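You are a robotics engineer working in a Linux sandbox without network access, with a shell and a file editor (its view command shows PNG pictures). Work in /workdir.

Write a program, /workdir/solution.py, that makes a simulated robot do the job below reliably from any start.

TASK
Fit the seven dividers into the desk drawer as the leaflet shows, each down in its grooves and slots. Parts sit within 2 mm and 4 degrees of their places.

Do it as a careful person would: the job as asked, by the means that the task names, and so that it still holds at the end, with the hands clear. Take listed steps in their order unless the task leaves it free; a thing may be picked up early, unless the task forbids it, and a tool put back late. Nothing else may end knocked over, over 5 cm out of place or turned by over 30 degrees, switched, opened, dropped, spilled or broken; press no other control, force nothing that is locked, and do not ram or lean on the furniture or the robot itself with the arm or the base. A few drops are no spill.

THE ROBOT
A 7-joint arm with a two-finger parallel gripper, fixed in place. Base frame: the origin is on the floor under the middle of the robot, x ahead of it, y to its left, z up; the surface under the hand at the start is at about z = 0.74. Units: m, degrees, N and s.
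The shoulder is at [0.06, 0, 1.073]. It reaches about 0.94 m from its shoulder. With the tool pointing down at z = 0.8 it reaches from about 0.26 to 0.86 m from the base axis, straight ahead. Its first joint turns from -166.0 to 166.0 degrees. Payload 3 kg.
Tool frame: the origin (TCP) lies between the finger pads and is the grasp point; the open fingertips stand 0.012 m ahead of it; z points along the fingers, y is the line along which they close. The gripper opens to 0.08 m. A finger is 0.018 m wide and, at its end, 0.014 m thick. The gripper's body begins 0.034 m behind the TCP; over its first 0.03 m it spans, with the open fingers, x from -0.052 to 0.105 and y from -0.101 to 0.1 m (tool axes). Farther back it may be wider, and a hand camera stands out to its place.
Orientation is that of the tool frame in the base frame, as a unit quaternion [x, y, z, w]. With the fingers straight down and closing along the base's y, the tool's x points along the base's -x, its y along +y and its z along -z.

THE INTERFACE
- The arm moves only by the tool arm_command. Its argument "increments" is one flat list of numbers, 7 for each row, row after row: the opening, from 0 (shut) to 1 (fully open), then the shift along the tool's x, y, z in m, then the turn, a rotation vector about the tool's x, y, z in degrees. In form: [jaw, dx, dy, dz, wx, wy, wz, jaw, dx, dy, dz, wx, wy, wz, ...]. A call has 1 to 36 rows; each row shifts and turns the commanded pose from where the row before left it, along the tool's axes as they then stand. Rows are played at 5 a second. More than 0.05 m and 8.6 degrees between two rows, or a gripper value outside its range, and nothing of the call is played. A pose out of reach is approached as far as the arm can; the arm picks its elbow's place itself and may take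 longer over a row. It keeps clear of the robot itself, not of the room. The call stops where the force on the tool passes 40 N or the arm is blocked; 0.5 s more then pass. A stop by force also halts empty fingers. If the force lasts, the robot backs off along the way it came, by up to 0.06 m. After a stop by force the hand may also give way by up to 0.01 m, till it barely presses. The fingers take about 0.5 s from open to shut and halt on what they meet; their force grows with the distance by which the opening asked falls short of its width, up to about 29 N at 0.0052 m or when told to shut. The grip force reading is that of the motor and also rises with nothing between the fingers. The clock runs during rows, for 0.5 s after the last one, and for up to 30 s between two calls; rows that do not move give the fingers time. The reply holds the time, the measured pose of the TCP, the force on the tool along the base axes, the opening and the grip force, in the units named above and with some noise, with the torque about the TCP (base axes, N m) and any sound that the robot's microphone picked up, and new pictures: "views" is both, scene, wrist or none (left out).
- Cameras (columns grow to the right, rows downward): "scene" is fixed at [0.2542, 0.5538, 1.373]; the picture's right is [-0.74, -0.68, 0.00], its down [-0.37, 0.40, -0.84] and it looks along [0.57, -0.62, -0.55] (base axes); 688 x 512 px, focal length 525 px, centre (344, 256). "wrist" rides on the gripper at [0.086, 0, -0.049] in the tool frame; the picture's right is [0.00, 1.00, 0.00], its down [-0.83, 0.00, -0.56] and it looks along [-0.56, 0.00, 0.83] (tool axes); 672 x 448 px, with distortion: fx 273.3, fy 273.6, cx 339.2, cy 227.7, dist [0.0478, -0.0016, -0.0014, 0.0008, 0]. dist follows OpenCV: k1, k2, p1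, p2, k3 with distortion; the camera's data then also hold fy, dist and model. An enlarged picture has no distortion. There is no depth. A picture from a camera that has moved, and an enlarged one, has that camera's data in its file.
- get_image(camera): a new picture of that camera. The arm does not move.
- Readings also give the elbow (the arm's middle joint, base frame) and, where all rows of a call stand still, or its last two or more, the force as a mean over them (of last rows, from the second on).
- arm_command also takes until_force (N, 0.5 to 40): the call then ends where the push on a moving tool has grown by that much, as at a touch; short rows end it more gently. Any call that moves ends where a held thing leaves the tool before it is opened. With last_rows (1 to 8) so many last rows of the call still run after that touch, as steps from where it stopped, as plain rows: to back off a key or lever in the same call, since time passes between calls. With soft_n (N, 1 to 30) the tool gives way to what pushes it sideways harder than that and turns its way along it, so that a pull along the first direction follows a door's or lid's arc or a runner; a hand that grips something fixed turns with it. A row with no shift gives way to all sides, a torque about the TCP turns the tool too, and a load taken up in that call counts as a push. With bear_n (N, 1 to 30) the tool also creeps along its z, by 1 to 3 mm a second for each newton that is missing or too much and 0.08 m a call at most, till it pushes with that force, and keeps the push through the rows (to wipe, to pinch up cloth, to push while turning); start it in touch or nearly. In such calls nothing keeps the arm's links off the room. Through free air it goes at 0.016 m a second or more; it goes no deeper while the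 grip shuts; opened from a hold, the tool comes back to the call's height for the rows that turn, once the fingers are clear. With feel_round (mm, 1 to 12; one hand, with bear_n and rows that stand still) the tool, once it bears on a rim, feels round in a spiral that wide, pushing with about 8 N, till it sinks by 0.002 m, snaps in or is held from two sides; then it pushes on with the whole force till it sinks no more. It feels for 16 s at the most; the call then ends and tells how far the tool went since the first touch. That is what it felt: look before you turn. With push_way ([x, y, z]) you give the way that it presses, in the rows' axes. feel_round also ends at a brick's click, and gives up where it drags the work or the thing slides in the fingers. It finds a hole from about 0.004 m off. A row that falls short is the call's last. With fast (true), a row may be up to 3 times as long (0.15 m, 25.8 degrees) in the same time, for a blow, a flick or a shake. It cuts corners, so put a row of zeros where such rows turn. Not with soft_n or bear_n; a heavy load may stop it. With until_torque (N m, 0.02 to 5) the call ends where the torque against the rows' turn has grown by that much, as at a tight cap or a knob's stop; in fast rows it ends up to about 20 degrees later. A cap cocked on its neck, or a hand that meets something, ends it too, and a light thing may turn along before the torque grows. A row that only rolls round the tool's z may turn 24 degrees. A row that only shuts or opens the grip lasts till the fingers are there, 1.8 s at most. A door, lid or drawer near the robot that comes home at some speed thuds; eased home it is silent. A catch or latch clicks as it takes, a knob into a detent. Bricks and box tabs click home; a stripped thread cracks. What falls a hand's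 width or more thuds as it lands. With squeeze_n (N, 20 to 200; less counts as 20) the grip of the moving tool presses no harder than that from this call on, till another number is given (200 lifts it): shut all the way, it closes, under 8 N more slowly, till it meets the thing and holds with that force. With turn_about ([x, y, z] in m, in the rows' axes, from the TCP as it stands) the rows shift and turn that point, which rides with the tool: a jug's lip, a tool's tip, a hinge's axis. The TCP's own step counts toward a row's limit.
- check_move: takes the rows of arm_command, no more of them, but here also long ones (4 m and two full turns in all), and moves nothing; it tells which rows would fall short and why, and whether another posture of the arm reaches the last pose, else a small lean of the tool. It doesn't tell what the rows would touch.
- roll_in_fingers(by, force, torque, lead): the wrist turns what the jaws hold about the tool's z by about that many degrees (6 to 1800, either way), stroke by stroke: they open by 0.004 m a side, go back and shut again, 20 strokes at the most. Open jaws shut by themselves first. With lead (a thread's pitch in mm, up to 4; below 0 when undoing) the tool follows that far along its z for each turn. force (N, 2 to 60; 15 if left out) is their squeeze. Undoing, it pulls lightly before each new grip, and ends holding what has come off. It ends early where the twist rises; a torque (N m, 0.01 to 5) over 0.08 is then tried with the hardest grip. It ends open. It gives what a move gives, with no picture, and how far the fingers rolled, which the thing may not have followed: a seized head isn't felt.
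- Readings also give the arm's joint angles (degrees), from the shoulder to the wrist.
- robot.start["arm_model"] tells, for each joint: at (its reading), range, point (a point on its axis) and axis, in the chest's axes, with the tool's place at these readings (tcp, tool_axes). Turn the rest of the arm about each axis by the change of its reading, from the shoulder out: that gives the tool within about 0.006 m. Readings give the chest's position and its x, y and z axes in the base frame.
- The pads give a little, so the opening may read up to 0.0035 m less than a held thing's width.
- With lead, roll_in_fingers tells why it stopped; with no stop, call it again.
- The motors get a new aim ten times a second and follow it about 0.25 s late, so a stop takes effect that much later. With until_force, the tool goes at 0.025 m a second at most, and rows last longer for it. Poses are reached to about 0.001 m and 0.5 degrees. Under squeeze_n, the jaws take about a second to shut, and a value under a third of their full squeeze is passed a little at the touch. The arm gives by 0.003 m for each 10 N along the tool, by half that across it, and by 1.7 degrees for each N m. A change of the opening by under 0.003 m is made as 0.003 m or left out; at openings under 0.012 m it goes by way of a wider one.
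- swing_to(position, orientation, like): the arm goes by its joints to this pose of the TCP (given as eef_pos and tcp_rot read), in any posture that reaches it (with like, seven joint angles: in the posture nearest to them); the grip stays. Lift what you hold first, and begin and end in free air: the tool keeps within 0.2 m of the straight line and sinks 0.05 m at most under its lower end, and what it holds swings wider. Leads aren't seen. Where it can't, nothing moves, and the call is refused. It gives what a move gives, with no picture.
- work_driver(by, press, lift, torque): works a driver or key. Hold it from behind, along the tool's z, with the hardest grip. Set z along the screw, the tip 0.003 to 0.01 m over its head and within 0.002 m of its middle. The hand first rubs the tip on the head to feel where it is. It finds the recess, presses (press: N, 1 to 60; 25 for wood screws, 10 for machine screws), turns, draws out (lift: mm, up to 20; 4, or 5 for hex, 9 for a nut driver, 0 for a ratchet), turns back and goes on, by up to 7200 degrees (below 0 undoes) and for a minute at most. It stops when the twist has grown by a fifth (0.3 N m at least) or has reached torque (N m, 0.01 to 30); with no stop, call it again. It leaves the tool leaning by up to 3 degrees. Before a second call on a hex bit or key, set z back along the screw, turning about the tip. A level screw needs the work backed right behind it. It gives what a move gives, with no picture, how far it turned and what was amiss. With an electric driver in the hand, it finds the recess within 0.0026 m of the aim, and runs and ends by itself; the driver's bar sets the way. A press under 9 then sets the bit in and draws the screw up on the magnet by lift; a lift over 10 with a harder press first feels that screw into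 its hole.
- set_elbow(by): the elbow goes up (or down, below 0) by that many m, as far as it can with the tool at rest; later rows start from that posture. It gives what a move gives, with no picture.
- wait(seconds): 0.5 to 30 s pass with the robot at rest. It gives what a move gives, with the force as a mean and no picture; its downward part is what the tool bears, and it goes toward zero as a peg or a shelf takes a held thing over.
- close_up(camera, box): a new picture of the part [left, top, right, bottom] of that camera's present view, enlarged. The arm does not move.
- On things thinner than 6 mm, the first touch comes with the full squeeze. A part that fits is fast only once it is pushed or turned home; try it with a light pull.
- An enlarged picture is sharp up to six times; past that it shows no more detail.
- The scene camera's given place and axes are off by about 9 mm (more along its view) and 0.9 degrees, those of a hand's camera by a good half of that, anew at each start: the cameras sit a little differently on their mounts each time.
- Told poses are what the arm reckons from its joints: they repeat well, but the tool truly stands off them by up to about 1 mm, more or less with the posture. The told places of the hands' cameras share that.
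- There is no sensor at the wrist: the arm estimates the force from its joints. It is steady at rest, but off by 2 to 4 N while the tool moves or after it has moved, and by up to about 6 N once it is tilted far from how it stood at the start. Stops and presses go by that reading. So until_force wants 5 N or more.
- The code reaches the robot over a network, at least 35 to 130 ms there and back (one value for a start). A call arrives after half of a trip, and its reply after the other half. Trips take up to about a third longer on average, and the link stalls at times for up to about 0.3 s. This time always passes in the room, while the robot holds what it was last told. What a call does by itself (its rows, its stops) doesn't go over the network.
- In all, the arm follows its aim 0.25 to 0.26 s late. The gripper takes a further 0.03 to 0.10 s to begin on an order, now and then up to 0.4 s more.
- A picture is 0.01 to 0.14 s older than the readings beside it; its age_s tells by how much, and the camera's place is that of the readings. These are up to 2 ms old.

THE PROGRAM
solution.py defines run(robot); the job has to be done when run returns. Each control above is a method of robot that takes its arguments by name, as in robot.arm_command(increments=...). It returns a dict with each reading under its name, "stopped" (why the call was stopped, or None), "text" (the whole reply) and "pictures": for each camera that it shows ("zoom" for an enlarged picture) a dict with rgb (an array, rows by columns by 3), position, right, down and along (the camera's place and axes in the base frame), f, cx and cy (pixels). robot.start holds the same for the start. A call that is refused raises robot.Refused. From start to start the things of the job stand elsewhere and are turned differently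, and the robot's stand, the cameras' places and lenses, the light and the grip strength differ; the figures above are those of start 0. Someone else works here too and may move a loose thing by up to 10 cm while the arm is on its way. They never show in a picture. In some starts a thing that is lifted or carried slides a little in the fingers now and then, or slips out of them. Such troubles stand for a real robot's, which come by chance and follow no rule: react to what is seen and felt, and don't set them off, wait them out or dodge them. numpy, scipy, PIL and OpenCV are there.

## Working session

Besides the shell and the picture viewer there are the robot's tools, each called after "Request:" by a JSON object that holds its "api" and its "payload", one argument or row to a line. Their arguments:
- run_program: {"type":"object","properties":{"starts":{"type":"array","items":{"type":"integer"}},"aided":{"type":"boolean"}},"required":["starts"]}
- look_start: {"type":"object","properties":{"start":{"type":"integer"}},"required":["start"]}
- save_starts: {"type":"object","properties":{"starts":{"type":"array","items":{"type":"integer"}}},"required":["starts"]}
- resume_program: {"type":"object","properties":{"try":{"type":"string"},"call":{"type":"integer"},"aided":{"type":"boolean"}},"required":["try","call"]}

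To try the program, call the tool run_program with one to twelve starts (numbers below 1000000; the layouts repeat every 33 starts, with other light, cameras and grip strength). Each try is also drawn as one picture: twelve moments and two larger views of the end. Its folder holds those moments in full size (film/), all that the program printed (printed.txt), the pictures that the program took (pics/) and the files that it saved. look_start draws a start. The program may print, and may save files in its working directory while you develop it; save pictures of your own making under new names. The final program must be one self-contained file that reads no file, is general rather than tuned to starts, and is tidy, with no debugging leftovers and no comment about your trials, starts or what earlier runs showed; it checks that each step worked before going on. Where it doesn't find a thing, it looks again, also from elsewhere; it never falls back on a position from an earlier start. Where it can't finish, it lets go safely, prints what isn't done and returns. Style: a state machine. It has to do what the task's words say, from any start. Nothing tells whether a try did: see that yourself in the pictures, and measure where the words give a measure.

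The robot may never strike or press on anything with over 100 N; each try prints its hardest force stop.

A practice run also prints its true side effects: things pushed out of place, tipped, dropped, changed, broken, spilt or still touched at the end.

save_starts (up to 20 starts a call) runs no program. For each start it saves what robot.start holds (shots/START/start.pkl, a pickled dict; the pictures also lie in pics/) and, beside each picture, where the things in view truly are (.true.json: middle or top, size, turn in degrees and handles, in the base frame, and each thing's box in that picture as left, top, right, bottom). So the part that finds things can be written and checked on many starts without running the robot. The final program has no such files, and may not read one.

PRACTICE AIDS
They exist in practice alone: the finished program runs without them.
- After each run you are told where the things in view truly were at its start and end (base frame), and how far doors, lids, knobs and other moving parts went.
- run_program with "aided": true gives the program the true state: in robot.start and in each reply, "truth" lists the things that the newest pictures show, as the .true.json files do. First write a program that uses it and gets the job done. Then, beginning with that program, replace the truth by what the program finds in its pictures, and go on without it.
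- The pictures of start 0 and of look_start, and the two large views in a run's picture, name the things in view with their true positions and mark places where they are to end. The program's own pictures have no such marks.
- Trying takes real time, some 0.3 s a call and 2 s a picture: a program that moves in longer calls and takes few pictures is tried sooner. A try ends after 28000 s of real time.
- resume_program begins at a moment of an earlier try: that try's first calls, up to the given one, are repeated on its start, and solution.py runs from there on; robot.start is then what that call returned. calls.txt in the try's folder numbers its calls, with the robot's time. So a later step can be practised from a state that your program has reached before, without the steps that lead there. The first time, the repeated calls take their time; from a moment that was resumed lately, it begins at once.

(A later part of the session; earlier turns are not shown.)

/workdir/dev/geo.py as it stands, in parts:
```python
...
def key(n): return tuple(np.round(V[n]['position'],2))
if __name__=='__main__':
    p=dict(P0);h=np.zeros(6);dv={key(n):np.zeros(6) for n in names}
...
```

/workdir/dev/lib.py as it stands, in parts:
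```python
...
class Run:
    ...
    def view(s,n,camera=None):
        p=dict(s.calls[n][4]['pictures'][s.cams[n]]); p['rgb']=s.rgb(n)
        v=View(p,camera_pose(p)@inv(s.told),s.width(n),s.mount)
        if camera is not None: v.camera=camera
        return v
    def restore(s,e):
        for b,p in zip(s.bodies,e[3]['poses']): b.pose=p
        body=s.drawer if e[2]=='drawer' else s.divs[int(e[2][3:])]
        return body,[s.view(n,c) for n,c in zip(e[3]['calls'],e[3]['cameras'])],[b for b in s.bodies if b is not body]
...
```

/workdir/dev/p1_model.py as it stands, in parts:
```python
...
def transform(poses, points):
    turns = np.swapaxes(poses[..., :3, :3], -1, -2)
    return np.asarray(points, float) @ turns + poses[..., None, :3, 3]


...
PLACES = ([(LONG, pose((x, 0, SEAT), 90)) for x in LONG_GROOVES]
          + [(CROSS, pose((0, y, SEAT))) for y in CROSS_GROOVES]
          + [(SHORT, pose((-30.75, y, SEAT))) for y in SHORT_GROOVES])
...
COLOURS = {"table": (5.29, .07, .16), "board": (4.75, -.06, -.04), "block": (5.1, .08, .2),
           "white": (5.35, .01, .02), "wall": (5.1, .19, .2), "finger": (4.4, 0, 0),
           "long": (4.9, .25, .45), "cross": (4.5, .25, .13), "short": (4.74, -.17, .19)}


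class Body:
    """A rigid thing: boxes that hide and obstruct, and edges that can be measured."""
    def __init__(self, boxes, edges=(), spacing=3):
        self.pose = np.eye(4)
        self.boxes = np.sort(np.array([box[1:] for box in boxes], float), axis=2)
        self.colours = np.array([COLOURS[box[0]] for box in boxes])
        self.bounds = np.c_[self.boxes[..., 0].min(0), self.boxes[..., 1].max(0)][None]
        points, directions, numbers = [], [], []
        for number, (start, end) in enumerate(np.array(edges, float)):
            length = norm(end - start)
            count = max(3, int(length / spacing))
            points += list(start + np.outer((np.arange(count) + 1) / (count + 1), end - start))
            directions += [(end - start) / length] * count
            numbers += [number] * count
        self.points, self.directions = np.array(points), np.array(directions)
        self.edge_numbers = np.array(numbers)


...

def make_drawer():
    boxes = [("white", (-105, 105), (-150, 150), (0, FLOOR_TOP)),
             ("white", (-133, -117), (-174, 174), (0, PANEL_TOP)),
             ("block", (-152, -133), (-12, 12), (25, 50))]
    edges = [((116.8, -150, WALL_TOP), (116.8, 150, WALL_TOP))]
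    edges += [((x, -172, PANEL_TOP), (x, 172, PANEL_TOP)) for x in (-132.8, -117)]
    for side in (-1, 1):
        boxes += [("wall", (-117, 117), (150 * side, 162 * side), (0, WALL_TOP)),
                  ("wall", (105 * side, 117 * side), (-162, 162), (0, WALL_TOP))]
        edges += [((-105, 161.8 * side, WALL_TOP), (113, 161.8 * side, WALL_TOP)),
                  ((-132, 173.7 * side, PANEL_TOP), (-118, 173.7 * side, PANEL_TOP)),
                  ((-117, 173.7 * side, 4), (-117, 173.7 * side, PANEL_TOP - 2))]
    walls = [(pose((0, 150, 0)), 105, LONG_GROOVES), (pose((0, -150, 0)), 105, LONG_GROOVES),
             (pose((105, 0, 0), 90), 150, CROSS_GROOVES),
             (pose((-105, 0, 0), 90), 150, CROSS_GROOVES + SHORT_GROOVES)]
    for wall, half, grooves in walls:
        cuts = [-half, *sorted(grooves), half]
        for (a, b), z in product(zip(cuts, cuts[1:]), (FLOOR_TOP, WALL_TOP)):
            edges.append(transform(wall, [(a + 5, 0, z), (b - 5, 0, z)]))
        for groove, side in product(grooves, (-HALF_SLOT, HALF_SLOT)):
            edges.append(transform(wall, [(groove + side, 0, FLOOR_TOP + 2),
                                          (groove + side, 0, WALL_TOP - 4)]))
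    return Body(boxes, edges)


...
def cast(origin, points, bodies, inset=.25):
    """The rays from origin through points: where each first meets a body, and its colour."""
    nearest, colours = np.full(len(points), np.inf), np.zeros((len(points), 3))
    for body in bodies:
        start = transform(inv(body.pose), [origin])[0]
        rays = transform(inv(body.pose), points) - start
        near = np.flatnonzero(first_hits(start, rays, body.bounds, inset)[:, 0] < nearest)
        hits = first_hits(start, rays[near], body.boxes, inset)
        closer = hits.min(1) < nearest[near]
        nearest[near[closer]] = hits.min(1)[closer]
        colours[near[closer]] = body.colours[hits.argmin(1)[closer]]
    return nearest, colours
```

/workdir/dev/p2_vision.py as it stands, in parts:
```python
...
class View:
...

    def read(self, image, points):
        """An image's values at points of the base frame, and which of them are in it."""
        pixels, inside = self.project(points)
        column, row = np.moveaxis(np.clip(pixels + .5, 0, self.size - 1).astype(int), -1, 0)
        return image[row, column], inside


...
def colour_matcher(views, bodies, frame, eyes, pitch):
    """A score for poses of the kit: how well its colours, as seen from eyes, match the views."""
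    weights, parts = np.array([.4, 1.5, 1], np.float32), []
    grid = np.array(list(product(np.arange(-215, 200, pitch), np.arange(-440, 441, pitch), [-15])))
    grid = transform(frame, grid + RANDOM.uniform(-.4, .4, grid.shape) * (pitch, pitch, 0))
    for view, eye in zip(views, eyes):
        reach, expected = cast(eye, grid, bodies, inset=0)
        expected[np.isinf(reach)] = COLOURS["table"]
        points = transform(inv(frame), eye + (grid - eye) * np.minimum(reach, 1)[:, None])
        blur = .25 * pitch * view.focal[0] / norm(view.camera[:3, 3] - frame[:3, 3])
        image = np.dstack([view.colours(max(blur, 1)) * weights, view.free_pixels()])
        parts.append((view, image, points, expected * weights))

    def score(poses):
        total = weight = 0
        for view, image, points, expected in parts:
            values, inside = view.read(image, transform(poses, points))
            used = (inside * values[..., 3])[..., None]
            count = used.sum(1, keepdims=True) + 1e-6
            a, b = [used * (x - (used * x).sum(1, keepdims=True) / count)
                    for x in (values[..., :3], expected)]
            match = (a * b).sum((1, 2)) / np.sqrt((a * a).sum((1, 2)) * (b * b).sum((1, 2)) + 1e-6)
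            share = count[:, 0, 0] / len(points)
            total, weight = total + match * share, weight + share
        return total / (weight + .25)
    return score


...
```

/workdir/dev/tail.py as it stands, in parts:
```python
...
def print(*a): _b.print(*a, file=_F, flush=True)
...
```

```bash
cd /workdir; cat dev/p4_job.py dev/tail.py dev/lib.py dev/x_drop.py
```

```text
# ---------------------------------------------------------------------------------- the job

GRIP_HEIGHT = 14          # of the TCP over the middle of a divider
TRAVEL_HEIGHT = 140       # of the TCP over the board
HOVER, ENTERED, THROUGH = 66, 55, 25    # of a divider's lower edge over the board
APPROACH_OPENING, RELEASE_OPENING = 24, 16
CALIBRATION_POSES = [pose((-30, 0, 185), 0, 15), pose((-20, -10, 160), -60), pose((-10, 0, 160)),
                     pose((-60, 0, 210), 0, -15), pose((-20, -20, 170), 80)]


class GiveUp(Exception):
    pass


def corners(kind, frame):
    """The two ends of a divider's lower edge."""
    return transform(frame, [(-kind.half, 0, -HALF_HEIGHT), (kind.half, 0, -HALF_HEIGHT)])


class Job:
    """The state machine: each state is a method that returns the next one."""

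    def __init__(self, robot):
        self.arm = Arm(robot)
        self.board, self.drawer = make_board(), make_drawer()
        self.dividers = [Divider(kind, holder) for kind, holder in HOLDERS]
        self.bodies = [self.board, self.drawer, *self.dividers]
        self.set_kit(pose((700, 0, BOARD_TOP)))
        pictures = robot.start["pictures"]
        self.views = [View(pictures["scene"]), self.arm.view_of(pictures["wrist"])]
        self.number = self.divider = self.grasp = None
        self.attempts = Counter()

    # ------------------------------------------------------------------------------ helpers

    def attempt(self, what, most):
        self.attempts[what, self.number] += 1
        if self.attempts[what, self.number] > most:
            raise GiveUp(f"could not {what}")
        return self.attempts[what, self.number]

    def set_kit(self, frame):
        self.board.pose = frame
        for divider in self.dividers:
            divider.pose = frame @ divider.holder
        self.set_drawer(frame)

    def set_drawer(self, frame):
        self.drawer.pose = frame
        for divider in self.dividers:
            if divider.place is not None:
                divider.pose = frame @ PLACES[divider.place][1]

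    def fit(self, body, views, spread, **options):
        others = [other for other in self.bodies if other is not body]
        return fit_edges(body, views, others, np.array(spread, float), **options)

    def fit_drawer(self, view, spread):
        fit = self.fit(self.drawer, [view], spread)
        found = fit.support > .55 and fit.score > 600
        if found:
            self.set_drawer(fit.pose)
        return found

    def look_at_kit(self):
        """A view whose camera is set right by the drawer, where enough of that shows."""
        view = self.arm.look()
        fit = self.fit(self.drawer, [view], (2, 2, 1, .3, .3, .5))
        if fit.support > .5 and fit.slack[:3].max() < .15:
            view.camera = self.drawer.pose @ inv(fit.pose) @ view.camera
        return view

    def viewpoint(self, target, yaw, pitch, distance):
        """The tool's pose that shows a point of the base frame from that distance."""
        tool = pose(target, heading(self.drawer.pose) + yaw, pitch) @ TOOL_DOWN
        camera = tool @ self.arm.mount @ pose(roll=10)
        return pose(target - camera[:3, 3] - distance * camera[:3, 2]) @ tool

    def over_drawer(self, offset):
        return levelled(self.drawer.pose) @ offset @ TOOL_DOWN

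    def at_height(self, tool, height):
        return raised(tool, self.drawer.pose[2, 3] + height - tool[2, 3])

    def travel(self, target, stride=35):
        height = max(TRAVEL_HEIGHT, target[2, 3] - self.drawer.pose[2, 3])
        return self.arm.move(self.at_height(self.arm.aim, height), self.at_height(target, height),
                             target, stride=stride)

    def place(self):
        return self.drawer.pose @ PLACES[self.number][1]

    def tool_for(self, frame, lower_edge):
        """The tool's pose that has the held divider over frame, its lower edge at that height."""
        return frame @ pose((0, 0, lower_edge - FLOOR_TOP)) @ inv(self.grasp)

    def measure_grasp(self, view):
        """Updates how the divider sits in the fingers; tells whether it was seen there."""
        options = dict(start=view.tool @ self.grasp, pivot=inv(self.grasp)[:3, 3])
        turned = self.fit(self.divider, [view], (.3, .3, .3, .03, 3, .2), **options)
        slid = self.fit(self.divider, [view], (3, .3, 12, .03, 5, .2), **options)
        fit = slid if slid.score > 1.15 * turned.score else turned
        self.divider.pose = fit.pose
        self.grasp = inv(view.tool) @ fit.pose
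        return fit.support > .55

    # ------------------------------------------------------------------------------- states

    def survey(self):
        self.attempt("find the drawer", 4)
        frame, _ = search_kit(self.views, self.bodies, self.board.pose)
        self.set_kit(frame)
        self.arm.move(self.over_drawer(pose((-50, 0, 260))))
        view = self.arm.look()
        self.set_kit(match_kit([view], self.bodies, frame, frame)[0])
        if self.fit_drawer(view, (10, 10, 5, .7, .7, 2)):
            self.set_kit(levelled(self.drawer.pose))
            return self.calibrate
        self.views = [self.arm.look_from_room(), view]
        return self.survey

    def calibrate(self):
        sightings = []
        for offset in CALIBRATION_POSES:
            self.arm.move(self.over_drawer(offset))
            view = self.arm.look()
            if self.fit_drawer(view, (5, 5, 4, .7, .7, 1)):
                sightings.append((view.tool, inv(view.camera) @ self.drawer.pose))
        if len(sightings) < len(CALIBRATION_POSES) - 1:
            self.views = [self.arm.look_from_room(), view]
            return self.survey
        self.arm.mount, frame = solve_mount(sightings, self.arm.told_mount, self.drawer.pose)
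        self.set_kit(levelled(frame))
        return self.choose

    def choose(self):
        filled = {divider.place for divider in self.dividers}
        self.number = next((n for n in range(len(PLACES)) if n not in filled), None)
        if self.number is None:
            return self.finish
        self.divider = next(divider for divider in self.dividers
                            if divider.place is None and divider.kind is PLACES[self.number][0])
        return self.locate

    def grip_pose(self):
        for grip in self.divider.kind.grips:
            offset = pose((grip, 0, GRIP_HEIGHT)) @ TOOL_DOWN
            tools = [levelled(self.divider.pose) @ offset, self.place() @ offset]
            if all(norm(tool[:2, 3] - SHOULDER) < REACH for tool in tools):
                break
        return tools[0]

    def locate(self):
        self.attempt("find the divider", 4)
        self.arm.opening = APPROACH_OPENING
        self.travel(raised(self.grip_pose(), 45))
        fit = self.fit(self.divider, [self.arm.look()], (6, 4, .7, .5, .1, 1))
        if fit.support < .6:
            return self.locate
        self.divider.pose = fit.pose
        return self.pick

    def pick(self):
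        self.attempt("pick the divider up", 4)
        target = self.grip_pose()
        self.arm.move(raised(target, 25))
        if self.arm.touch(target):
            self.arm.set_opening(0)
            if self.arm.holds(2 * HALF_THICK):
                view = self.arm.look()
                offset = step_between(view.tool @ TOOL_DOWN, self.divider.pose)
                self.grasp = TOOL_DOWN @ motion(offset * (1, 0, 1, 0, 1, 0))
                if self.measure_grasp(view):
                    return self.carry
        self.arm.set_opening(APPROACH_OPENING)
        return self.locate

    def carry(self):
        self.arm.move(raised(self.arm.aim, 25), stride=8)
        self.travel(self.tool_for(levelled(self.place()), HOVER + 25), stride=25)
        if not self.arm.holds(2 * HALF_THICK):
            raise GiveUp("dropped")
        view = self.arm.look()
        if not self.measure_grasp(view):
            raise GiveUp("not seen in hand")
        if not self.fit_drawer(view, (4, 4, 2, .3, .3, 1)):
            raise GiveUp("drawer not seen")
        return self.align

    def align(self):
        self.attempt("line the divider up", 8)
        aim = self.tool_for(levelled(self.place()), HOVER)
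        for count in range(16):
            self.arm.move(raised(aim, 8) @ pose(yaw=1.5), raised(aim, 4), aim, stride=8)
            if not self.arm.holds(2 * HALF_THICK):
                raise GiveUp("dropped")
            view = self.arm.look()
            if not self.measure_grasp(view):
                raise GiveUp("not seen in hand")
            if not self.fit_drawer(view, (2, 2, 1, .15, .15, .5)):
                raise GiveUp("drawer not seen")
            ends = corners(self.divider.kind, inv(self.place()) @ self.divider.pose)
            across, along = np.abs(ends[:, 1]).max(), abs(ends[:, 0].mean())
            level = np.abs(ends[:, 2] + SEAT - HOVER).max() < 2.5
            if level and max(across, along) < .4 + .03 * count:
                return self.enter
            miss = step_between(view.tool, self.tool_for(self.place(), HOVER))
            miss[3] = 0
            aim = aim @ motion(miss * (1 if count == 0 or not level else .6))
        return self.align

    def lower(self, height):
        """Lowers the held divider till its lower edge is that high, or till it meets something."""
        ends = corners(self.divider.kind, inv(self.drawer.pose) @ self.divider.pose)
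        return self.arm.touch(raised(self.arm.aim, height - ends[:, 2].mean()))

    def enter(self):
        self.lower(ENTERED)
        seen = self.measure_grasp(self.arm.look())
        ends = corners(self.divider.kind, inv(self.drawer.pose) @ self.divider.pose)
        if seen and np.abs(ends[:, 2] - ENTERED).max() < 2:
            return self.seat
        self.arm.move(raised(self.arm.aim, 18), stride=6)
        return self.align

    def seat(self):
        self.lower(FLOOR_TOP - 1)
        return self.release

    def release(self):
        self.arm.set_opening(RELEASE_OPENING)
        self.arm.move(raised(self.arm.aim, 30), stride=15)
        return self.inspect

    def inspect(self):
        self.divider.pose = self.place()
        side = PLACES[self.number][1][1, 3]
        self.arm.move(self.at_height(self.arm.aim, TRAVEL_HEIGHT))
        views = [self.look_at_kit()]
        self.arm.move(self.over_drawer(pose((-45, side - np.copysign(100, side), TRAVEL_HEIGHT))))
        views.append(self.look_at_kit())
        fit = self.fit(self.divider, views, (.5, .4, 4, .4, 2, .15), start=self.place())
        ends = corners(self.divider.kind, inv(self.place()) @ fit.pose)
        if fit.support < .6 or np.abs(ends[:, 2] + HALF_HEIGHT).max() > 1.5:
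            raise GiveUp("not seated")
        self.divider.place = self.number
        return self.choose

    def finish(self):
        self.travel(self.over_drawer(pose((-60, 0, 250))))
        self.arm.look()
        print("All seven dividers are in place.")


def run(robot):
    job = Job(robot)
    state = job.survey
    try:
        while state:
            state = state()
    except GiveUp as reason:
        print("Not done:", reason)
        job.arm.look()
        job.arm.look_from_room()


# ---- practice only
import pickle as _pk, time as _time, sys as _sys
np.set_printoptions(precision=2, suppress=True, linewidth=200)
_LOG = []; _N = [0]; _TRUTH = [None]; _DROP = [None]
class _Robot:
    def __init__(s, r):
        s._r = r; s.start = r.start; s.Refused = r.Refused
        _TRUTH[0] = r.start.get('truth')
    def __getattr__(s, name):
        f = getattr(s._r, name)
        def g(**kw):
            if name == 'arm_command' and _DROP[0] is not None and len(kw['increments']) > 7 * 8:
                rows = np.reshape(kw['increments'], (-1, 7)); k = int(_DROP[0] * (len(rows) - 1)); _DROP[0] = None
                rows = np.vstack([rows[:k + 2], np.zeros((3, 7))]); rows[k:k + 3, 0] = .1
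                rep = f(increments=rows.ravel().tolist()); rep['stopped'] = 'induced'; rep['text'] += '\ninduced drop at row %d' % k
            else:
                rep = f(**kw)
            _N[0] += 1
            lite = {k: v for k, v in rep.items() if k != 'pictures'}
            lite['pictures'] = {c: {k: v for k, v in p.items() if k != 'rgb'} for c, p in (rep.get('pictures') or {}).items()}
            for p in (rep.get('pictures') or {}).values(): p['call'] = _N[0]
            _LOG.append(('call', _N[0], name, kw, lite))
            if rep.get('truth'): _TRUTH[0] = rep['truth']
            if rep.get('stopped') or 'short' in rep['text'] or 'sound' in rep['text'] or 'heard' in rep['text']:
                if name != 'check_move':
                    extra = [l for l in rep['text'].split('\n') if l.split(':')[0] not in ('eef_pos','tcp_rot','torque','grip_force','joint angles','elbow','chest position','chest axes','mean force','truth') and not l.startswith('joints allow')]
                    print('   !', _N[0], ' | '.join(extra)[:420])
            return rep
        return g
_view_init = View.__init__
def _vi(self, picture, *a, **k):
    _view_init(self, picture, *a, **k); self.call = picture.get('call', 0)
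View.__init__ = _vi
_fit = Job.fit
def _f(self, body, views, spread, **o):
    start = o.get('start'); start = body.pose if start is None else start
    r = _fit(self, body, views, spread, **o)
    name = 'drawer' if body is self.drawer else 'div%d' % self.dividers.index(body)
    _LOG.append(('fit', views[0].call, name, dict(spread=spread, start=start, fit=tuple(r), cameras=[v.camera for v in views], calls=[v.call for v in views], tool=views[0].tool, width=self.arm.width, poses=[b.pose for b in self.bodies])))
    if VERBOSE > 1 or (VERBOSE and r.support < .62):
        print('     fit', views[0].call, name, step_between(start, r.pose), round(r.support, 2), round(r.score))
    return r
Job.fit = _f
def _wrap(name):
    f = getattr(Job, name)
    def g(self):
        n0 = _N[0]
        nxt = f(self)
        info = ''
        if self.divider is not None and self.number is not None and name in ('align', 'enter'):
            e = corners(self.divider.kind, inv(self.place()) @ self.divider.pose)
            info = 'ends y %s x %.2f z %s grasp %s' % (e[:, 1], e[:, 0].mean(), e[:, 2] + SEAT, step_between(TOOL_DOWN, self.grasp))
        if name == 'calibrate': _LOG.append(('mount', self.arm.told_mount, self.arm.mount))
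        if name == 'calibrate': info = str(step_between(self.arm.told_mount, self.arm.mount)) + str(step_between(np.eye(4), self.drawer.pose))
        if name == 'seat': info = 'z %s' % corners(self.divider.kind, inv(self.drawer.pose) @ self.arm.tool @ self.grasp)[:, 2]
        if name == 'inspect': info = str(step_between(_LOG[-1][3]['start'], _LOG[-1][3]['fit'][0])) + ' %.2f' % _LOG[-1][3]['fit'][1] if _LOG[-1][0] == 'fit' else ''
        if VERBOSE or info or name not in ('choose', 'locate', 'pick', 'carry', 'release'):
            print('%s[%s] %d-%d > %s %s' % (name, self.number, n0 + 1, _N[0], getattr(nxt, '__name__', None), info))
        return nxt
    g.__name__ = name
    setattr(Job, name, g)
for _n in STATES:
    if hasattr(Job, _n): _wrap(_n)
_run = run
import builtins as _b
_F = open('trace.txt', 'w')
def print(*a): _b.print(*a, file=_F, flush=True)
def run(robot):
    try:
        _run(_Robot(robot))
    finally:
        _pk.dump(_LOG, open('log.pkl', 'wb'))
        _b.print(open('trace.txt').read().strip().split('\n')[-1][:150])
import pickle,json,time,sys
exec(open('/workdir/dev/p1_model.py').read()+open('/workdir/dev/p2_vision.py').read())
np.set_printoptions(precision=2,suppress=True,linewidth=200)
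MOUNT=motion([85.9,.1,-49.1,-26.79,-26.8,87.08])
def tool_of(r):
    t=camera_pose(r['pictures']['wrist'])@inv(MOUNT)
    return t
def truth_pose(x):
    return pose(np.array(x['centre'])*1000,x['yaw'])
def overlay(view,bodies,name,scale=2,crop=None,boxes=(),others=()):
    im=cv2.resize(view.rgb.astype(np.uint8),None,fx=scale,fy=scale,interpolation=cv2.INTER_CUBIC)
    eye=view.camera[:3,3]
    cols=[(255,0,0),(0,0,255),(0,200,0),(255,0,255)]
    for i,b in enumerate(bodies):
        P=transform(b.pose,b.points); px,ins=view.project(P)
        vis=ins&(cast(eye,P,[*bodies,*others,*view.fingers])[0]>1)
        for p in px[vis]:
            cv2.circle(im,tuple(np.round(((p+.5)*scale-.5)*16).astype(int)),12,cols[i%4],-1,cv2.LINE_AA,4)
    for b in boxes:
        for box in b.boxes:
            c=np.array(list(product(*box))); px,_=view.project(transform(b.pose,c))
            for i in range(8):
                for j in range(i):
                    if (c[i]!=c[j]).sum()==1:
                        cv2.line(im,tuple(((px[i]+.5)*scale).astype(int)),tuple(((px[j]+.5)*scale).astype(int)),(0,255,255),1)
    if crop is not None:
        l,t,r,bo=np.array(crop)*scale; im=im[t:bo,l:r]
    if name: cv2.imwrite(name,im[...,::-1])
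    return im
import glob
class Run:
    def __init__(s,name):
        s.dir=glob.glob(f'/workdir/runs/{name}')[0]; s.log=pickle.load(open(s.dir+'/log.pkl','rb'))
        s.calls={e[1]:e for e in s.log if e[0]=='call'}
        files=sorted(f for f in glob.glob(s.dir+'/pics/*.png') if not f.split('/')[-1].startswith('000'))
        withpic=[(n,c) for n,e in s.calls.items() for c in e[4]['pictures']]
        s.files=dict(zip([n for n,c in withpic],files)); s.cams=dict(withpic)
        s.fits=[e for e in s.log if e[0]=='fit']
        s.board,s.drawer=make_board(),make_drawer(); s.divs=[Divider(*h) for h in HOLDERS]; s.bodies=[s.board,s.drawer,*s.divs]
        st=[e for e in s.log if e[0]=='mount']
        s.told,s.mount=st[-1][1:] if st else (MOUNT,None)
    def rgb(s,n): return cv2.imread(s.files[n])[...,::-1]
    def width(s,n):
        while 'width' not in s.calls[n][4]: n-=1
        return s.calls[n][4]['width']*1000
    def view(s,n,camera=None):
        p=dict(s.calls[n][4]['pictures'][s.cams[n]]); p['rgb']=s.rgb(n)
        v=View(p,camera_pose(p)@inv(s.told),s.width(n),s.mount)
        if camera is not None: v.camera=camera
        return v
    def restore(s,e):
        for b,p in zip(s.bodies,e[3]['poses']): b.pose=p
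        body=s.drawer if e[2]=='drawer' else s.divs[int(e[2][3:])]
        return body,[s.view(n,c) for n,c in zip(e[3]['calls'],e[3]['cameras'])],[b for b in s.bodies if b is not body]
    def show(s,e,name,**k):
        body,views,others=s.restore(e); body.pose=e[3]['fit'][0]
        return overlay(views[0],[body],name,others=others,**k)
def _run(robot):
    seed=int(robot.start['pictures']['wrist']['rgb'].sum())
    rng=np.random.default_rng(seed)
    job=Job(robot); a=job.arm; state=job.survey
    first=int(rng.choice([0,1,1,2,3,4,5]))
    while not(state.__name__=='carry' and job.number==first): state=state()
    todo=[first]+[k for k in (int(rng.choice([2,3])),int(rng.choice([4,5,6]))) if PLACES[k][0] is not PLACES[first][0] and k>first]
    if first>=4: todo=[first,6]
    for n,k in enumerate(todo):
        if n:
            job.number=k; job.divider=job.dividers[k]; state=job.locate
            try:
                while state.__name__!='carry': state=state()
            except GiveUp: continue
        _DROP[0]=rng.uniform(.1,1)
        try: state()
        except GiveUp: pass
        at=job.arm.tool@job.grasp
        job.divider.pose=raised(at,-2000)
        p=transform(inv(job.drawer.pose),[at[:3,3]])[0]; p=np.array([np.clip(p[0],-150,20),p[1],30])
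        a.opening=80; a.move(job.at_height(a.aim,200)); calls=[]; cams=[]
        for yaw,pitch in ((70,0),(10,22),(-55,0)):
            a.move(job.viewpoint(transform(job.drawer.pose,[p])[0],yaw,pitch,260)); v=job.look_at_kit(); calls.append(v.call); cams.append(v.camera)
        _LOG.append(('fallen',k,at,calls,cams,[b.pose for b in job.bodies],_TRUTH[0]))
        a.move(job.over_drawer(pose((-40,p[1],200))))
    print('done',todo)
```

View /workdir/start0/pics/000_scene.png

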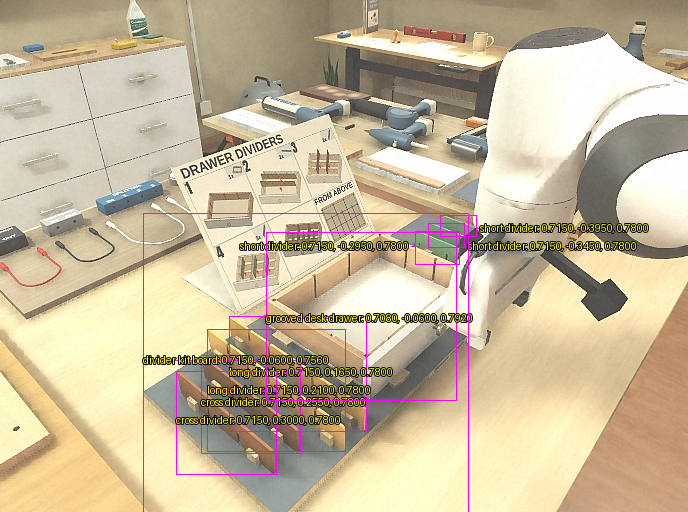

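```bash
cd /workdir; cat dev/t_sheet.py dev/t_col.py; ls runs; ls runs/015_start11 runs/015_start11/pics | head -60; nproc; free -g
```

```text
exec(open('/workdir/dev/lib.py').read())
ims=[]
for d in sorted(glob.glob('runs/015_*')):
    R=Run(d.split('/')[-1])
    for e in R.log:
        if e[0]=='fallen':
            im=cv2.resize(R.rgb(e[3][2]),(448,299),interpolation=cv2.INTER_AREA)
            cv2.putText(im,'%s k%d'%(d.split('_')[-1],e[1]),(5,15),0,.55,(255,0,0),2); ims.append(im)
ims+= [ims[0]*0]*(-len(ims)%4)
cv2.imwrite('pics/sheet.png',np.vstack([np.hstack(ims[i:i+4]) for i in range(0,len(ims),4)])[...,::-1])
exec(open('/workdir/dev/lib.py').read())
names=list(COLOURS); C=np.array(list(COLOURS.values()))
def labels(v,bodies,step=3):
    px=np.array(list(product(range(1,448,step),range(1,672,step))),float)[:,::-1]
    K=np.array([[v.focal[0],0,v.centre[0]],[0,v.focal[1],v.centre[1]],[0,0,1]])
    u=cv2.undistortPoints(px[:,None].copy(),K,v.distortion)[:,0]
    P=transform(v.camera,np.c_[u,np.ones(len(u))])
    d,c=cast(v.camera[:3,3],P,bodies+v.fingers,0)
    lab=np.where(np.isinf(d),0,((c[:,None]-C)**2).sum(2).argmin(1)).reshape(-1,len(range(1,672,step)))
    ok=cv2.erode(lab.astype(np.uint8),np.ones((3,3)))==cv2.dilate(lab.astype(np.uint8),np.ones((3,3)))
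    return lab,ok,v.colours(1)[1::step,1::step]
tiles=[]
cols={0:(200,200,120),1:(90,90,160),2:(160,160,160),3:(0,0,0),4:(230,130,230),6:(255,170,0),7:(200,0,0),8:(0,160,0)}
for d in sorted(glob.glob('runs/015_*'))[:8]:
    R=Run(d.split('/')[-1]); im=np.full((400,400,3),255,np.uint8)
    e=R.fits[5]; R.restore(e)
    fall=[e for e in R.log if e[0]=='fallen']
    if not fall: continue
    for e in R.fits[:6]:
        _,(v,),_=R.restore(e); F=e[3]['fit'][0]
        R.board.pose=R.drawer.pose=F
        for x in R.divs: x.pose=F@x.holder
        lab,ok,c=labels(v,R.bodies)
        for k,col in cols.items():
            q=c[(lab==k)&ok][::3 if k<6 else 1]
            xy=np.clip((np.c_[q[:,1]+.5,1.0-q[:,2]]*300).astype(int),0,399); im[xy[:,1],xy[:,0]]=col
    im2=np.full((400,400,3),255,np.uint8)
    for n in fall[-1][3]:
        q=R.view(n).colours(1).reshape(-1,3)[::7]; xy=np.clip((np.c_[q[:,1]+.5,1.0-q[:,2]]*300).astype(int),0,399); im2[xy[:,1],xy[:,0]]=R.rgb(n).reshape(-1,3)[::7]
    for i in (im,im2): i[300]=0; i[:,150]=0
    tiles.append(np.vstack([im,im2]))
cv2.imwrite('pics/o.png',np.hstack(tiles[:4])[...,::-1])
003_start3
004_start7
005_start3
006_start3
007_start0
007_start1
007_start2
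007_start4
007_start5
007_start8
008_start1
008_start4
009_start1
009_start4
010_start1
011_start10
011_start2
011_start4
011_start6
011_start7
011_start9
012_start1
012_start10
012_start9
013_start0
014_start0
015_start11
015_start12
015_start13
015_start14
015_start15
015_start16
015_start17
015_start18
015_start4
015_start6
runs/015_start11:
calls.txt
film
film.png
log.pkl
pics
printed.txt
solution.py
trace.txt

runs/015_start11/pics:
000_scene.json
000_scene.png
000_wrist.json
000_wrist.png
003_wrist.json
003_wrist.png
005_wrist.json
005_wrist.png
008_wrist.json
008_wrist.png
010_wrist.json
010_wrist.png
013_wrist.json
013_wrist.png
015_wrist.json
015_wrist.png
018_wrist.json
018_wrist.png
023_wrist.json
023_wrist.png
027_wrist.json
027_wrist.png
029_wrist.json
029_wrist.png
031_wrist.json
031_wrist.png
034_wrist.json
034_wrist.png
036_wrist.json
036_wrist.png
042_wrist.json
042_wrist.png
045_wrist.json
045_wrist.png
047_wrist.json
047_wrist.png
052_wrist.json
052_wrist.png
059_wrist.json
059_wrist.png
061_wrist.json
061_wrist.png
064_wrist.json
064_wrist.png
068_wrist.json
068_wrist.png
073_wrist.json
073_wrist.png
079_wrist.json
2
               total        used        free      shared  buff/cache   available
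Mem:               3           0           3           0           0           3
Swap:              0           0           0
```

```bash
cd /workdir; python3 dev/t_sheet.py; python3 - <<'E'
exec(open('/workdir/dev/lib.py').read())
R=Run('015_start11')
for e in R.log:
    if e[0]=='fallen':
        print(e[1]); print(json.dumps(e[6])[:1800]); break
E
```

```text
1
[{"name": "long divider", "centre": [0.545, 0.53, 0.786], "size": [0.307, 0.004, 0.05], "yaw": 135.0, "tilt": 0, "foot_top_z": [0.761, 0.811]}, {"name": "long divider", "centre": [0.476, 0.539, 0.799], "size": [0.307, 0.004, 0.05], "yaw": 113.0, "tilt": 86, "foot_top_z": [0.761, 0.838]}, {"name": "cross divider", "centre": [0.29, 0.721, 0.78], "size": [0.217, 0.004, 0.05], "yaw": 45.0, "tilt": 0, "foot_top_z": [0.755, 0.805]}, {"name": "cross divider", "centre": [0.258, 0.753, 0.78], "size": [0.217, 0.004, 0.05], "yaw": 45.0, "tilt": 0, "foot_top_z": [0.755, 0.805]}, {"name": "short divider", "centre": [0.679, 0.332, 0.78], "size": [0.156, 0.004, 0.05], "yaw": 45.0, "tilt": 0, "foot_top_z": [0.755, 0.805]}, {"name": "short divider", "centre": [0.714, 0.297, 0.78], "size": [0.156, 0.004, 0.05], "yaw": 45.0, "tilt": 0, "foot_top_z": [0.755, 0.805]}, {"name": "short divider", "centre": [0.75, 0.261, 0.78], "size": [0.156, 0.004, 0.05], "yaw": 45.0, "tilt": 0, "foot_top_z": [0.755, 0.805]}, {"name": "grooved desk drawer", "centre": [0.507, 0.493, 0.792], "size": [0.348, 0.269, 0.074], "yaw": -45.0, "tilt": 0, "foot_top_z": [0.755, 0.829]}, {"name": "divider kit board", "centre": [0.513, 0.498, 0.756], "size": [0.8, 0.32, 0.033], "yaw": -45.0, "tilt": 0, "foot_top_z": [0.74, 0.773]}, {"name": "divider leaflet", "centre": [0.706, 0.771, 0.873], "size": [0.42, 0.193, 0.265], "yaw": -37.0, "tilt": 0, "foot_top_z": [0.74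, 1.005]}]
```

View /workdir/pics/sheet.png

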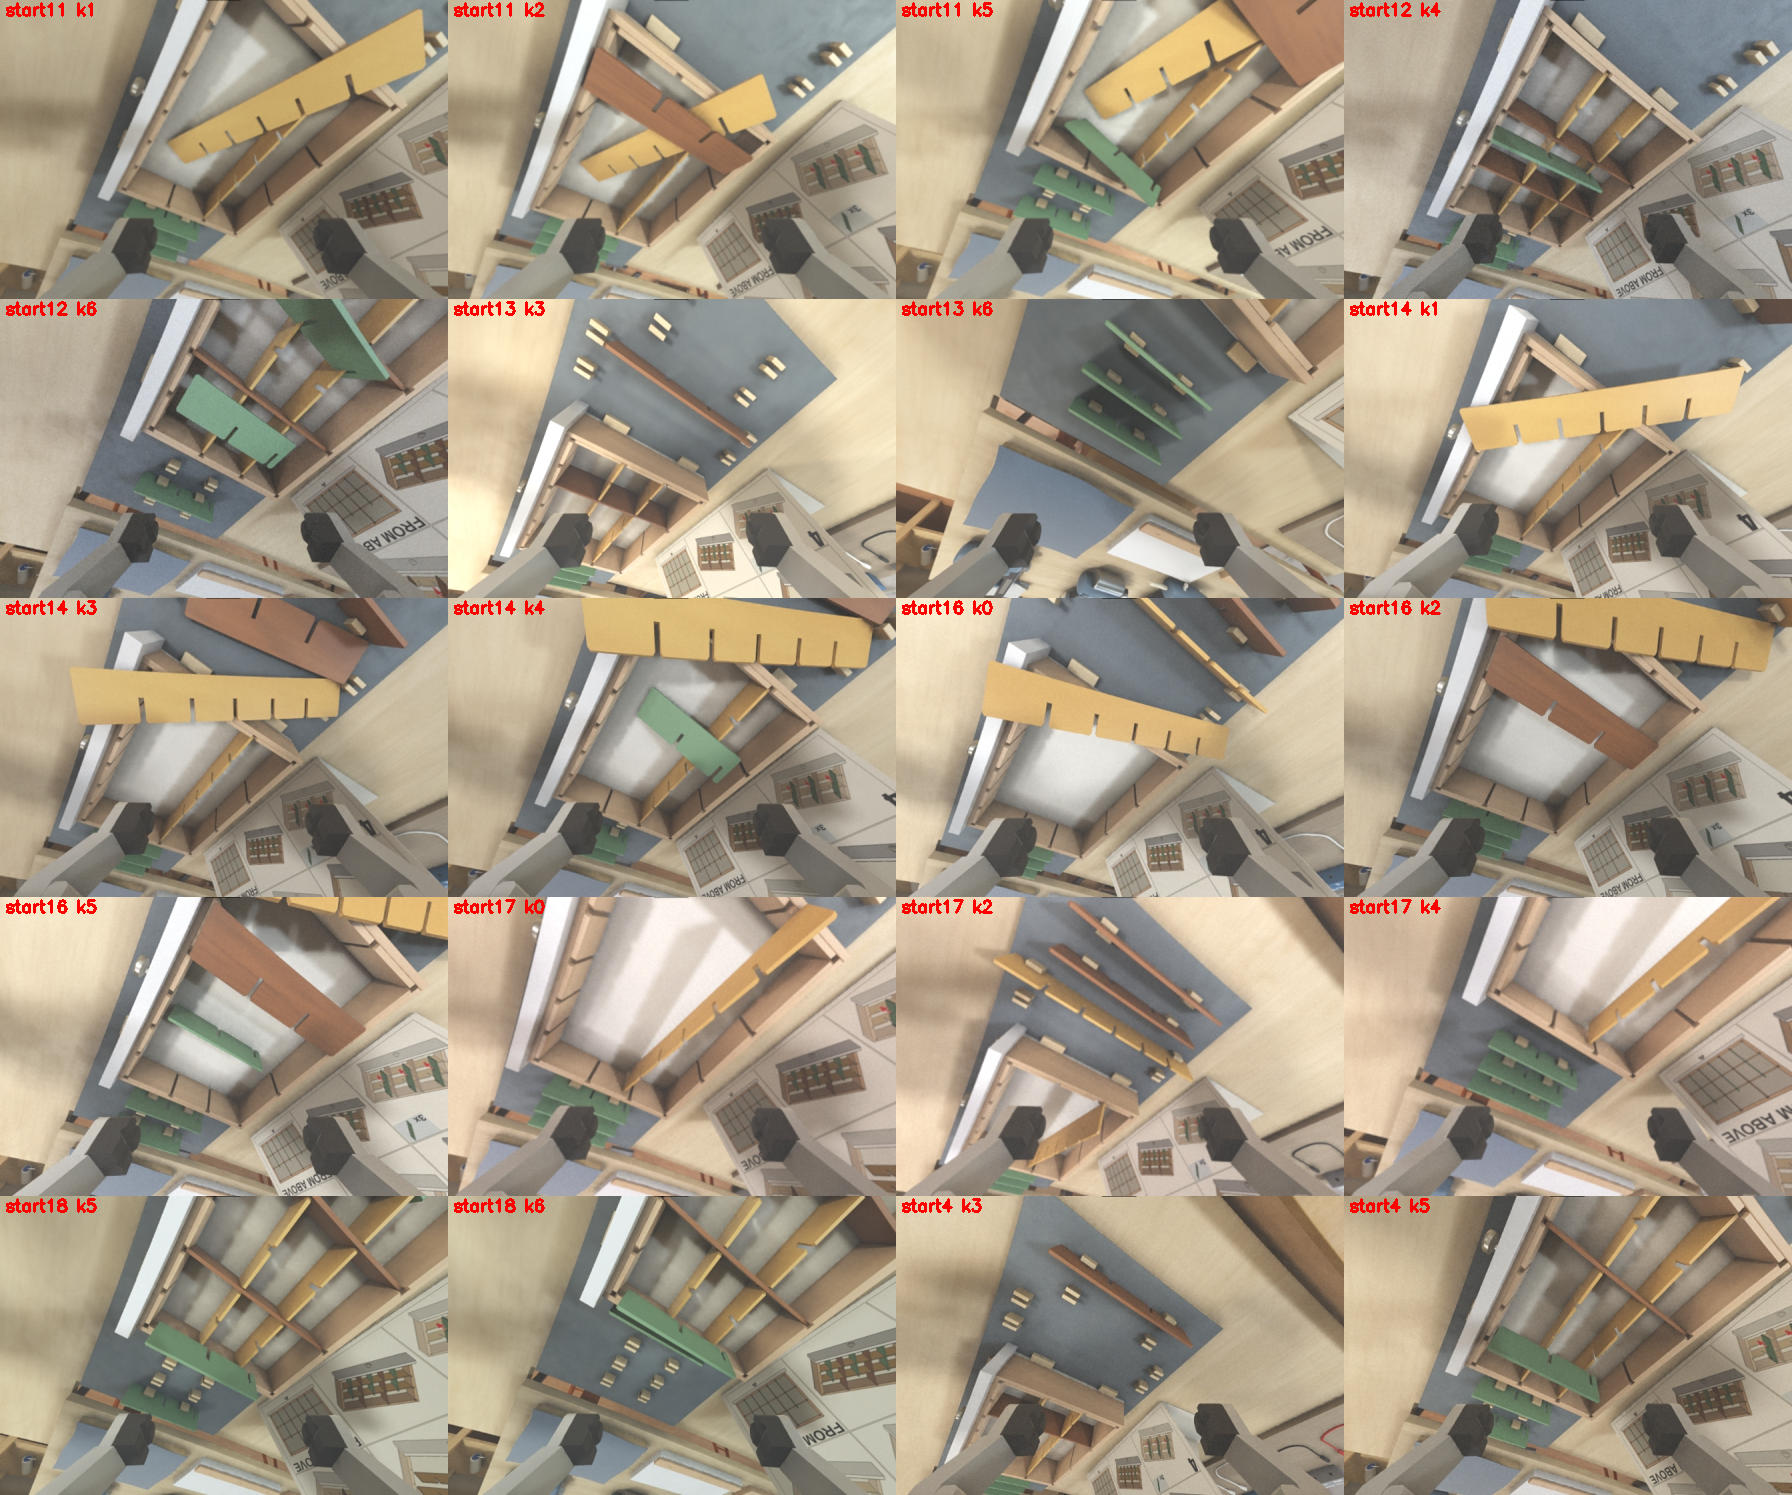

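```bash
cd /workdir; python3 - <<'E'
import json,glob,numpy as np
rows=[]
for d in sorted(glob.glob('shots/*')):
    T={}
    for f in glob.glob(d+'/pics/*.true.json'):
        j=json.load(open(f)); j=j if isinstance(j,list) else j.get('things',j)
        for t in j: T[t['name']]=t
    if 'divider leaflet' in T and 'grooved desk drawer' in T:
        D=T['grooved desk drawer']; L=T['divider leaflet']; a=np.radians(D['yaw']); R=np.array([[np.cos(a),np.sin(a)],[-np.sin(a),np.cos(a)]])
        rel=R@(np.array(L['centre'][:2])-D['centre'][:2])*1000
        rows.append((d.split('/')[-1],rel.round(),D['yaw'],L['yaw']-D['yaw'],L['size'],np.round(np.hypot(*D['centre'][:2]),3), round(np.degrees(np.arctan2(D['centre'][1],D['centre'][0])))))
names=set()
for f in glob.glob('shots/*/pics/*.true.json'):
    for t in json.load(open(f)): names.add(t['name'])
for r in rows: print(*r)
print(names)
E
```

```text
Traceback (most recent call last):
  File "<stdin>", line 14, in <module>
TypeError: string indices must be integers, not 'str'
```

```bash
cd /workdir; python3 - <<'E'
import json,glob,numpy as np
rows=[];names=set()
for d in sorted(glob.glob('shots/*')):
    T={}
    for f in glob.glob(d+'/pics/*.true.json'):
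        j=json.load(open(f)); j=j if isinstance(j,list) else j.get('things',j)
        for t in j: T[t['name']]=t; names.add(t['name'])
    if 'divider leaflet' in T and 'grooved desk drawer' in T:
        D=T['grooved desk drawer']; L=T['divider leaflet']; a=np.radians(D['yaw']); R=np.array([[np.cos(a),np.sin(a)],[-np.sin(a),np.cos(a)]])
        rel=R@(np.array(L['centre'][:2])-D['centre'][:2])*1000
        rows.append((d.split('/')[-1],rel.round(),D['yaw'],L['yaw']-D['yaw'],np.round(np.hypot(*D['centre'][:2]),3), round(np.degrees(np.arctan2(D['centre'][1],D['centre'][0])))))
for r in rows: print(*r)
print(names)
E
```

```text
{'stool seat board', 'divider kit board', 'short divider', 'grooved desk drawer', 'seat cover', 'cross divider', 'long divider'}
```

```bash
cd /workdir; python3 - <<'E'
exec(open('/workdir/dev/lib.py').read())
for d in sorted(glob.glob('runs/0*')):
    try: log=pickle.load(open(d+'/log.pkl','rb'))
    except Exception: continue
    T={}
    for e in log:
        if e[0]=='call' and isinstance(e[4],dict):
            for t in e[4].get('truth') or []: T.setdefault(t['name'],t)
    if 'divider leaflet' in T:
        D=T['grooved desk drawer']; L=T['divider leaflet']; a=np.radians(D['yaw']); R=np.array([[np.cos(a),np.sin(a)],[-np.sin(a),np.cos(a)]])
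        rel=R@(np.array(L['centre'][:2])-D['centre'][:2])*1000
        print(d,rel.round(),D['yaw'],L['yaw']-D['yaw'],np.round(np.hypot(*D['centre'][:2]),3), round(np.degrees(np.arctan2(D['centre'][1],D['centre'][0]))), [n for n in T if 'divider' not in n][1:])
E
grep -h "truly" runs/01*/printed.txt | head -3 | cut -c1-600
```

```text
runs/010_start1 [-26. 312.] -45.0 3.0 0.713 52 []
runs/011_start10 [ 25. 334.] -90.0 1.0 0.661 -5 ['first panel cam']
runs/011_start2 [ -1. 318.] -45.0 -2.0 0.713 52 ['seat cover', 'stool seat board', 'oak moulding', 'trimmed panel']
runs/011_start6 [ 39. 322.] -90.0 9.0 0.658 -1 []
runs/011_start7 [-14. 300.] -90.0 1.0 0.659 3 ['seat cover', 'stool seat board', 'oak moulding', 'trimmed panel']
runs/011_start9 [-50. 327.] -90.0 -11.0 0.658 -1 []
runs/012_start1 [-26. 312.] -45.0 3.0 0.713 52 []
runs/012_start10 [ 25. 334.] -90.0 1.0 0.661 -5 ['first panel cam']
runs/012_start9 [-50. 327.] -90.0 -11.0 0.658 -1 []
runs/015_start11 [-56. 337.] -45.0 8.0 0.707 44 ['island right top drawer', 'seat cover', 'stool seat board', 'oak moulding', 'trimmed panel']
runs/015_start12 [-27. 308.] -45.0 3.0 0.708 48 ['island right top drawer', 'seat cover', 'stool seat board', 'oak moulding', 'trimmed panel']
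runs/015_start13 [-30. 326.] -45.0 0.0 0.76 40 ['first panel cam', 'seat cover', 'stool seat board', 'oak moulding', 'trimmed panel']
runs/015_start14 [ 50. 307.] -90.0 1.0 0.664 8 ['trolley kit board', 'lower batten', 'upper batten', 'island right top drawer', 'seat cover', 'stool seat board', 'oak moulding', 'trimmed panel']
runs/015_start15 [-37. 298.] -45.0 -5.0 0.758 44 []
runs/015_start16 [ 49. 336.] -90.0 2.0 0.664 8 ['island right top drawer', 'seat cover', 'stool seat board', 'oak moulding', 'trimmed panel']
runs/015_start17 [-54. 324.] -45.0 0.0 0.707 44 ['first panel cam', 'seat cover', 'stool seat board', 'oak moulding', 'trimmed panel']
runs/015_start18 [ 53. 303.] -45.0 -4.0 0.713 52 ['trolley kit board', 'island right top drawer', 'seat cover', 'stool seat board', 'oak moulding', 'trimmed panel']
runs/015_start4 [  3. 327.] -90.0 5.0 0.711 -5 ['trolley kit board', 'island right top drawer', 'first panel cam', 'second panel cam', 'seat cover', 'stool seat board', 'oak moulding', 'trimmed panel']
runs/015_start6 [ 39. 322.] -90.0 9.0 0.658 -1 []
```

```bash
cd /workdir; cp -r dev dev_bak1; python3 - <<'E'
import re
p='/workdir/dev/p1_model.py'; s=open(p).read()
s=s.replace('''           "long": (4.9, .25, .45), "cross": (4.5, .25, .13), "short": (4.74, -.17, .19)}
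''','''           "long": (4.9, .25, .45), "cross": (4.5, .25, .13), "short": (4.74, -.17, .19)}
MATERIALS = list(COLOURS)
''')
s=s.replace('''        self.colours = np.array([COLOURS[box[0]] for box in boxes])
''','''        self.materials = np.array([MATERIALS.index(box[0]) for box in boxes])
''')
s=s.replace('''def make_drawer():''','''def make_surroundings():
    """The table, and the room that the leaflet may take up behind the board."""
    return Body([("table", (-600, 600), (-900, 900), (-60, -15)),
                 ("table", (175, 400), (-280, 280), (-15, 250))])


def make_drawer():''')
s=s.replace('''first meets a body, and its colour."""
    nearest, colours = np.full(len(points), np.inf), np.zeros((len(points), 3))''','''first meets a body, and what material."""
    nearest, materials = np.full(len(points), np.inf), np.zeros(len(points), int)''')
s=s.replace('''        colours[near[closer]] = body.colours[hits.argmin(1)[closer]]
    return nearest, colours''','''        materials[near[closer]] = body.materials[hits.argmin(1)[closer]]
    return nearest, materials''')
open(p,'w').write(s)
p='/workdir/dev/p2_vision.py'; s=open(p).read()
s=s.replace('''        reach, expected = cast(eye, grid, bodies, inset=0)
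        expected[np.isinf(reach)] = COLOURS["table"]
''','''        reach, materials = cast(eye, grid, bodies, inset=0)
        expected = np.array(list(COLOURS.values()))[materials]
''')
s=s.replace('''    def read(self, image, points):''','''    def render(self, bodies, step=3):
        """For each pixel, how far off the model has something there, and of what material."""
        spots = np.dstack(np.meshgrid(*[np.arange(1., size + step, step) for size in self.size]))
        lens = np.diag([*self.focal, 1])
        lens[:2, 2] = self.centre
        rays = cv2.undistortPoints(spots.reshape(-1, 1, 2), lens, self.distortion)[:, 0]
        rays = np.c_[rays, np.ones(len(rays))]
        rays = transform(self.camera, rays / norm(rays, axis=1)[:, None])
        return [np.kron(values.reshape(spots.shape[:2]), np.ones((step, step), values.dtype))
                [:self.size[1], :self.size[0]]
                for values in cast(self.camera[:3, 3], rays, bodies + self.fingers, inset=0)]

    def read(self, image, points):''')
open(p,'w').write(s)
E
cat > dev/p2b_find.py <<'E'
class Palette:
    """The colour of each material in the present light, learnt from views of the known kit."""

    def __init__(self):
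        self.samples = {name: [[colour]] for name, colour in COLOURS.items()}

    def learn(self, view, bodies):
        colours, materials = view.colours(1), view.render(bodies)[1]
        for number, name in enumerate(MATERIALS):
            inside = cv2.erode((materials == number).astype(np.uint8), np.ones((7, 7)))
            self.samples[name].append(colours[::3, ::3][inside[::3, ::3] > 0])

    def likeness(self, view, kind):
        """For each pixel, from -1 to 1: whether its colour is that of this kind of divider."""
        colours, odds = view.colours(1), {}
        for name, parts in self.samples.items():
            samples = np.concatenate(parts)
            offsets = samples - np.median(samples, axis=0)
            distances = norm(offsets[:, 1:], axis=1)
            offsets = offsets[distances <= np.quantile(distances, .9)]
            spread = offsets.T @ offsets / len(offsets) + np.diag([.3, .012, .012]) ** 2
            offsets = colours - np.median(samples, axis=0)
            squares = (offsets @ inv(spread) * offsets).sum(2)
            odds[name] = (1 + squares / 6) ** -4.5 / np.sqrt(np.linalg.det(spread))
        share = odds[kind.name] / (sum(odds.values()) + STRANGE_COLOUR)
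        return 2 * share - 1


STRANGE_COLOUR = 1
E
cat > dev/t_like.py <<'E'
exec(open('/workdir/dev/lib.py').read()); exec(open('/workdir/dev/p2b_find.py').read())
def palette_of(R):
    P=Palette()
    for e in R.fits[:6]:
        _,(v,),_=R.restore(e); F=e[3]['fit'][0]
        R.board.pose=R.drawer.pose=F
        for x in R.divs: x.pose=F@x.holder
        P.learn(v,R.bodies)
    return P
if __name__=='__main__':
  ims=[]
  for d in sorted(glob.glob('runs/015_*')):
    R=Run(d.split('/')[-1]); F=[e for e in R.log if e[0]=='fallen']
    if not F: continue
    t=time.time(); P=palette_of(R); print(d,time.time()-t,{n:(len(np.concatenate(p)),np.median(np.concatenate(p),0)) for n,p in P.samples.items() if n in('long','cross','short','wall')})
    for e in F:
        L=P.likeness(R.view(e[3][2]),PLACES[e[1]][0])
        im=cv2.resize(((L+1)*127).astype(np.uint8),(448,299),interpolation=cv2.INTER_AREA); im=np.dstack([im]*3)
        cv2.putText(im,'%s k%d'%(d.split('_')[-1],e[1]),(5,15),0,.55,(255,0,0),2); ims.append(im)
  cv2.imwrite('pics/sheet.png',np.vstack([np.hstack(ims[i:i+4]) for i in range(0,len(ims),4)])[...,::-1])
E
python3 dev/t_like.py
```

```text
runs/015_start11 1.224010944366455 {'wall': (30855, array([4.92, 0.13, 0.19])), 'long': (8197, array([4.65, 0.25, 0.32])), 'cross': (1138, array([4.39, 0.22, 0.13])), 'short': (5233, array([ 4.74, -0.22,  0.2 ]))}
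runs/015_start12 1.2064008712768555 {'wall': (30796, array([4.94, 0.12, 0.14])), 'long': (7957, array([4.62, 0.22, 0.3 ])), 'cross': (1270, array([4.35, 0.2 , 0.12])), 'short': (5091, array([ 4.69, -0.21,  0.16]))}
runs/015_start13 1.215181589126587 {'wall': (30885, array([5.03, 0.15, 0.19])), 'long': (8235, array([4.76, 0.24, 0.32])), 'cross': (1390, array([4.48, 0.21, 0.12])), 'short': (5111, array([ 4.75, -0.17,  0.19]))}
runs/015_start14 1.2352790832519531 {'wall': (30087, array([4.87, 0.14, 0.17])), 'long': (8187, array([4.59, 0.23, 0.28])), 'cross': (1415, array([4.39, 0.2 , 0.12])), 'short': (5095, array([ 4.61, -0.18,  0.17]))}
runs/015_start16 1.335899829864502 {'wall': (31115, array([4.95, 0.14, 0.16])), 'long': (8513, array([4.67, 0.22, 0.27])), 'cross': (1630, array([4.44, 0.18, 0.11])), 'short': (4794, array([ 4.66, -0.16,  0.16]))}
runs/015_start17 1.1783230304718018 {'wall': (30609, array([4.99, 0.17, 0.17])), 'long': (8173, array([4.68, 0.27, 0.29])), 'cross': (1312, array([4.45, 0.24, 0.12])), 'short': (5192, array([ 4.79, -0.16,  0.18]))}
runs/015_start18 1.081913709640503 {'wall': (31990, array([4.94, 0.12, 0.19])), 'long': (7801, array([4.6 , 0.21, 0.31])), 'cross': (765, array([4.42, 0.19, 0.12])), 'short': (5352, array([ 4.65, -0.21,  0.18]))}
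runs/015_start4 1.2714276313781738 {'wall': (30981, array([4.8 , 0.16, 0.19])), 'long': (8212, array([4.52, 0.25, 0.32])), 'cross': (1293, array([4.33, 0.22, 0.14])), 'short': (5142, array([ 4.68, -0.18,  0.22]))}
```

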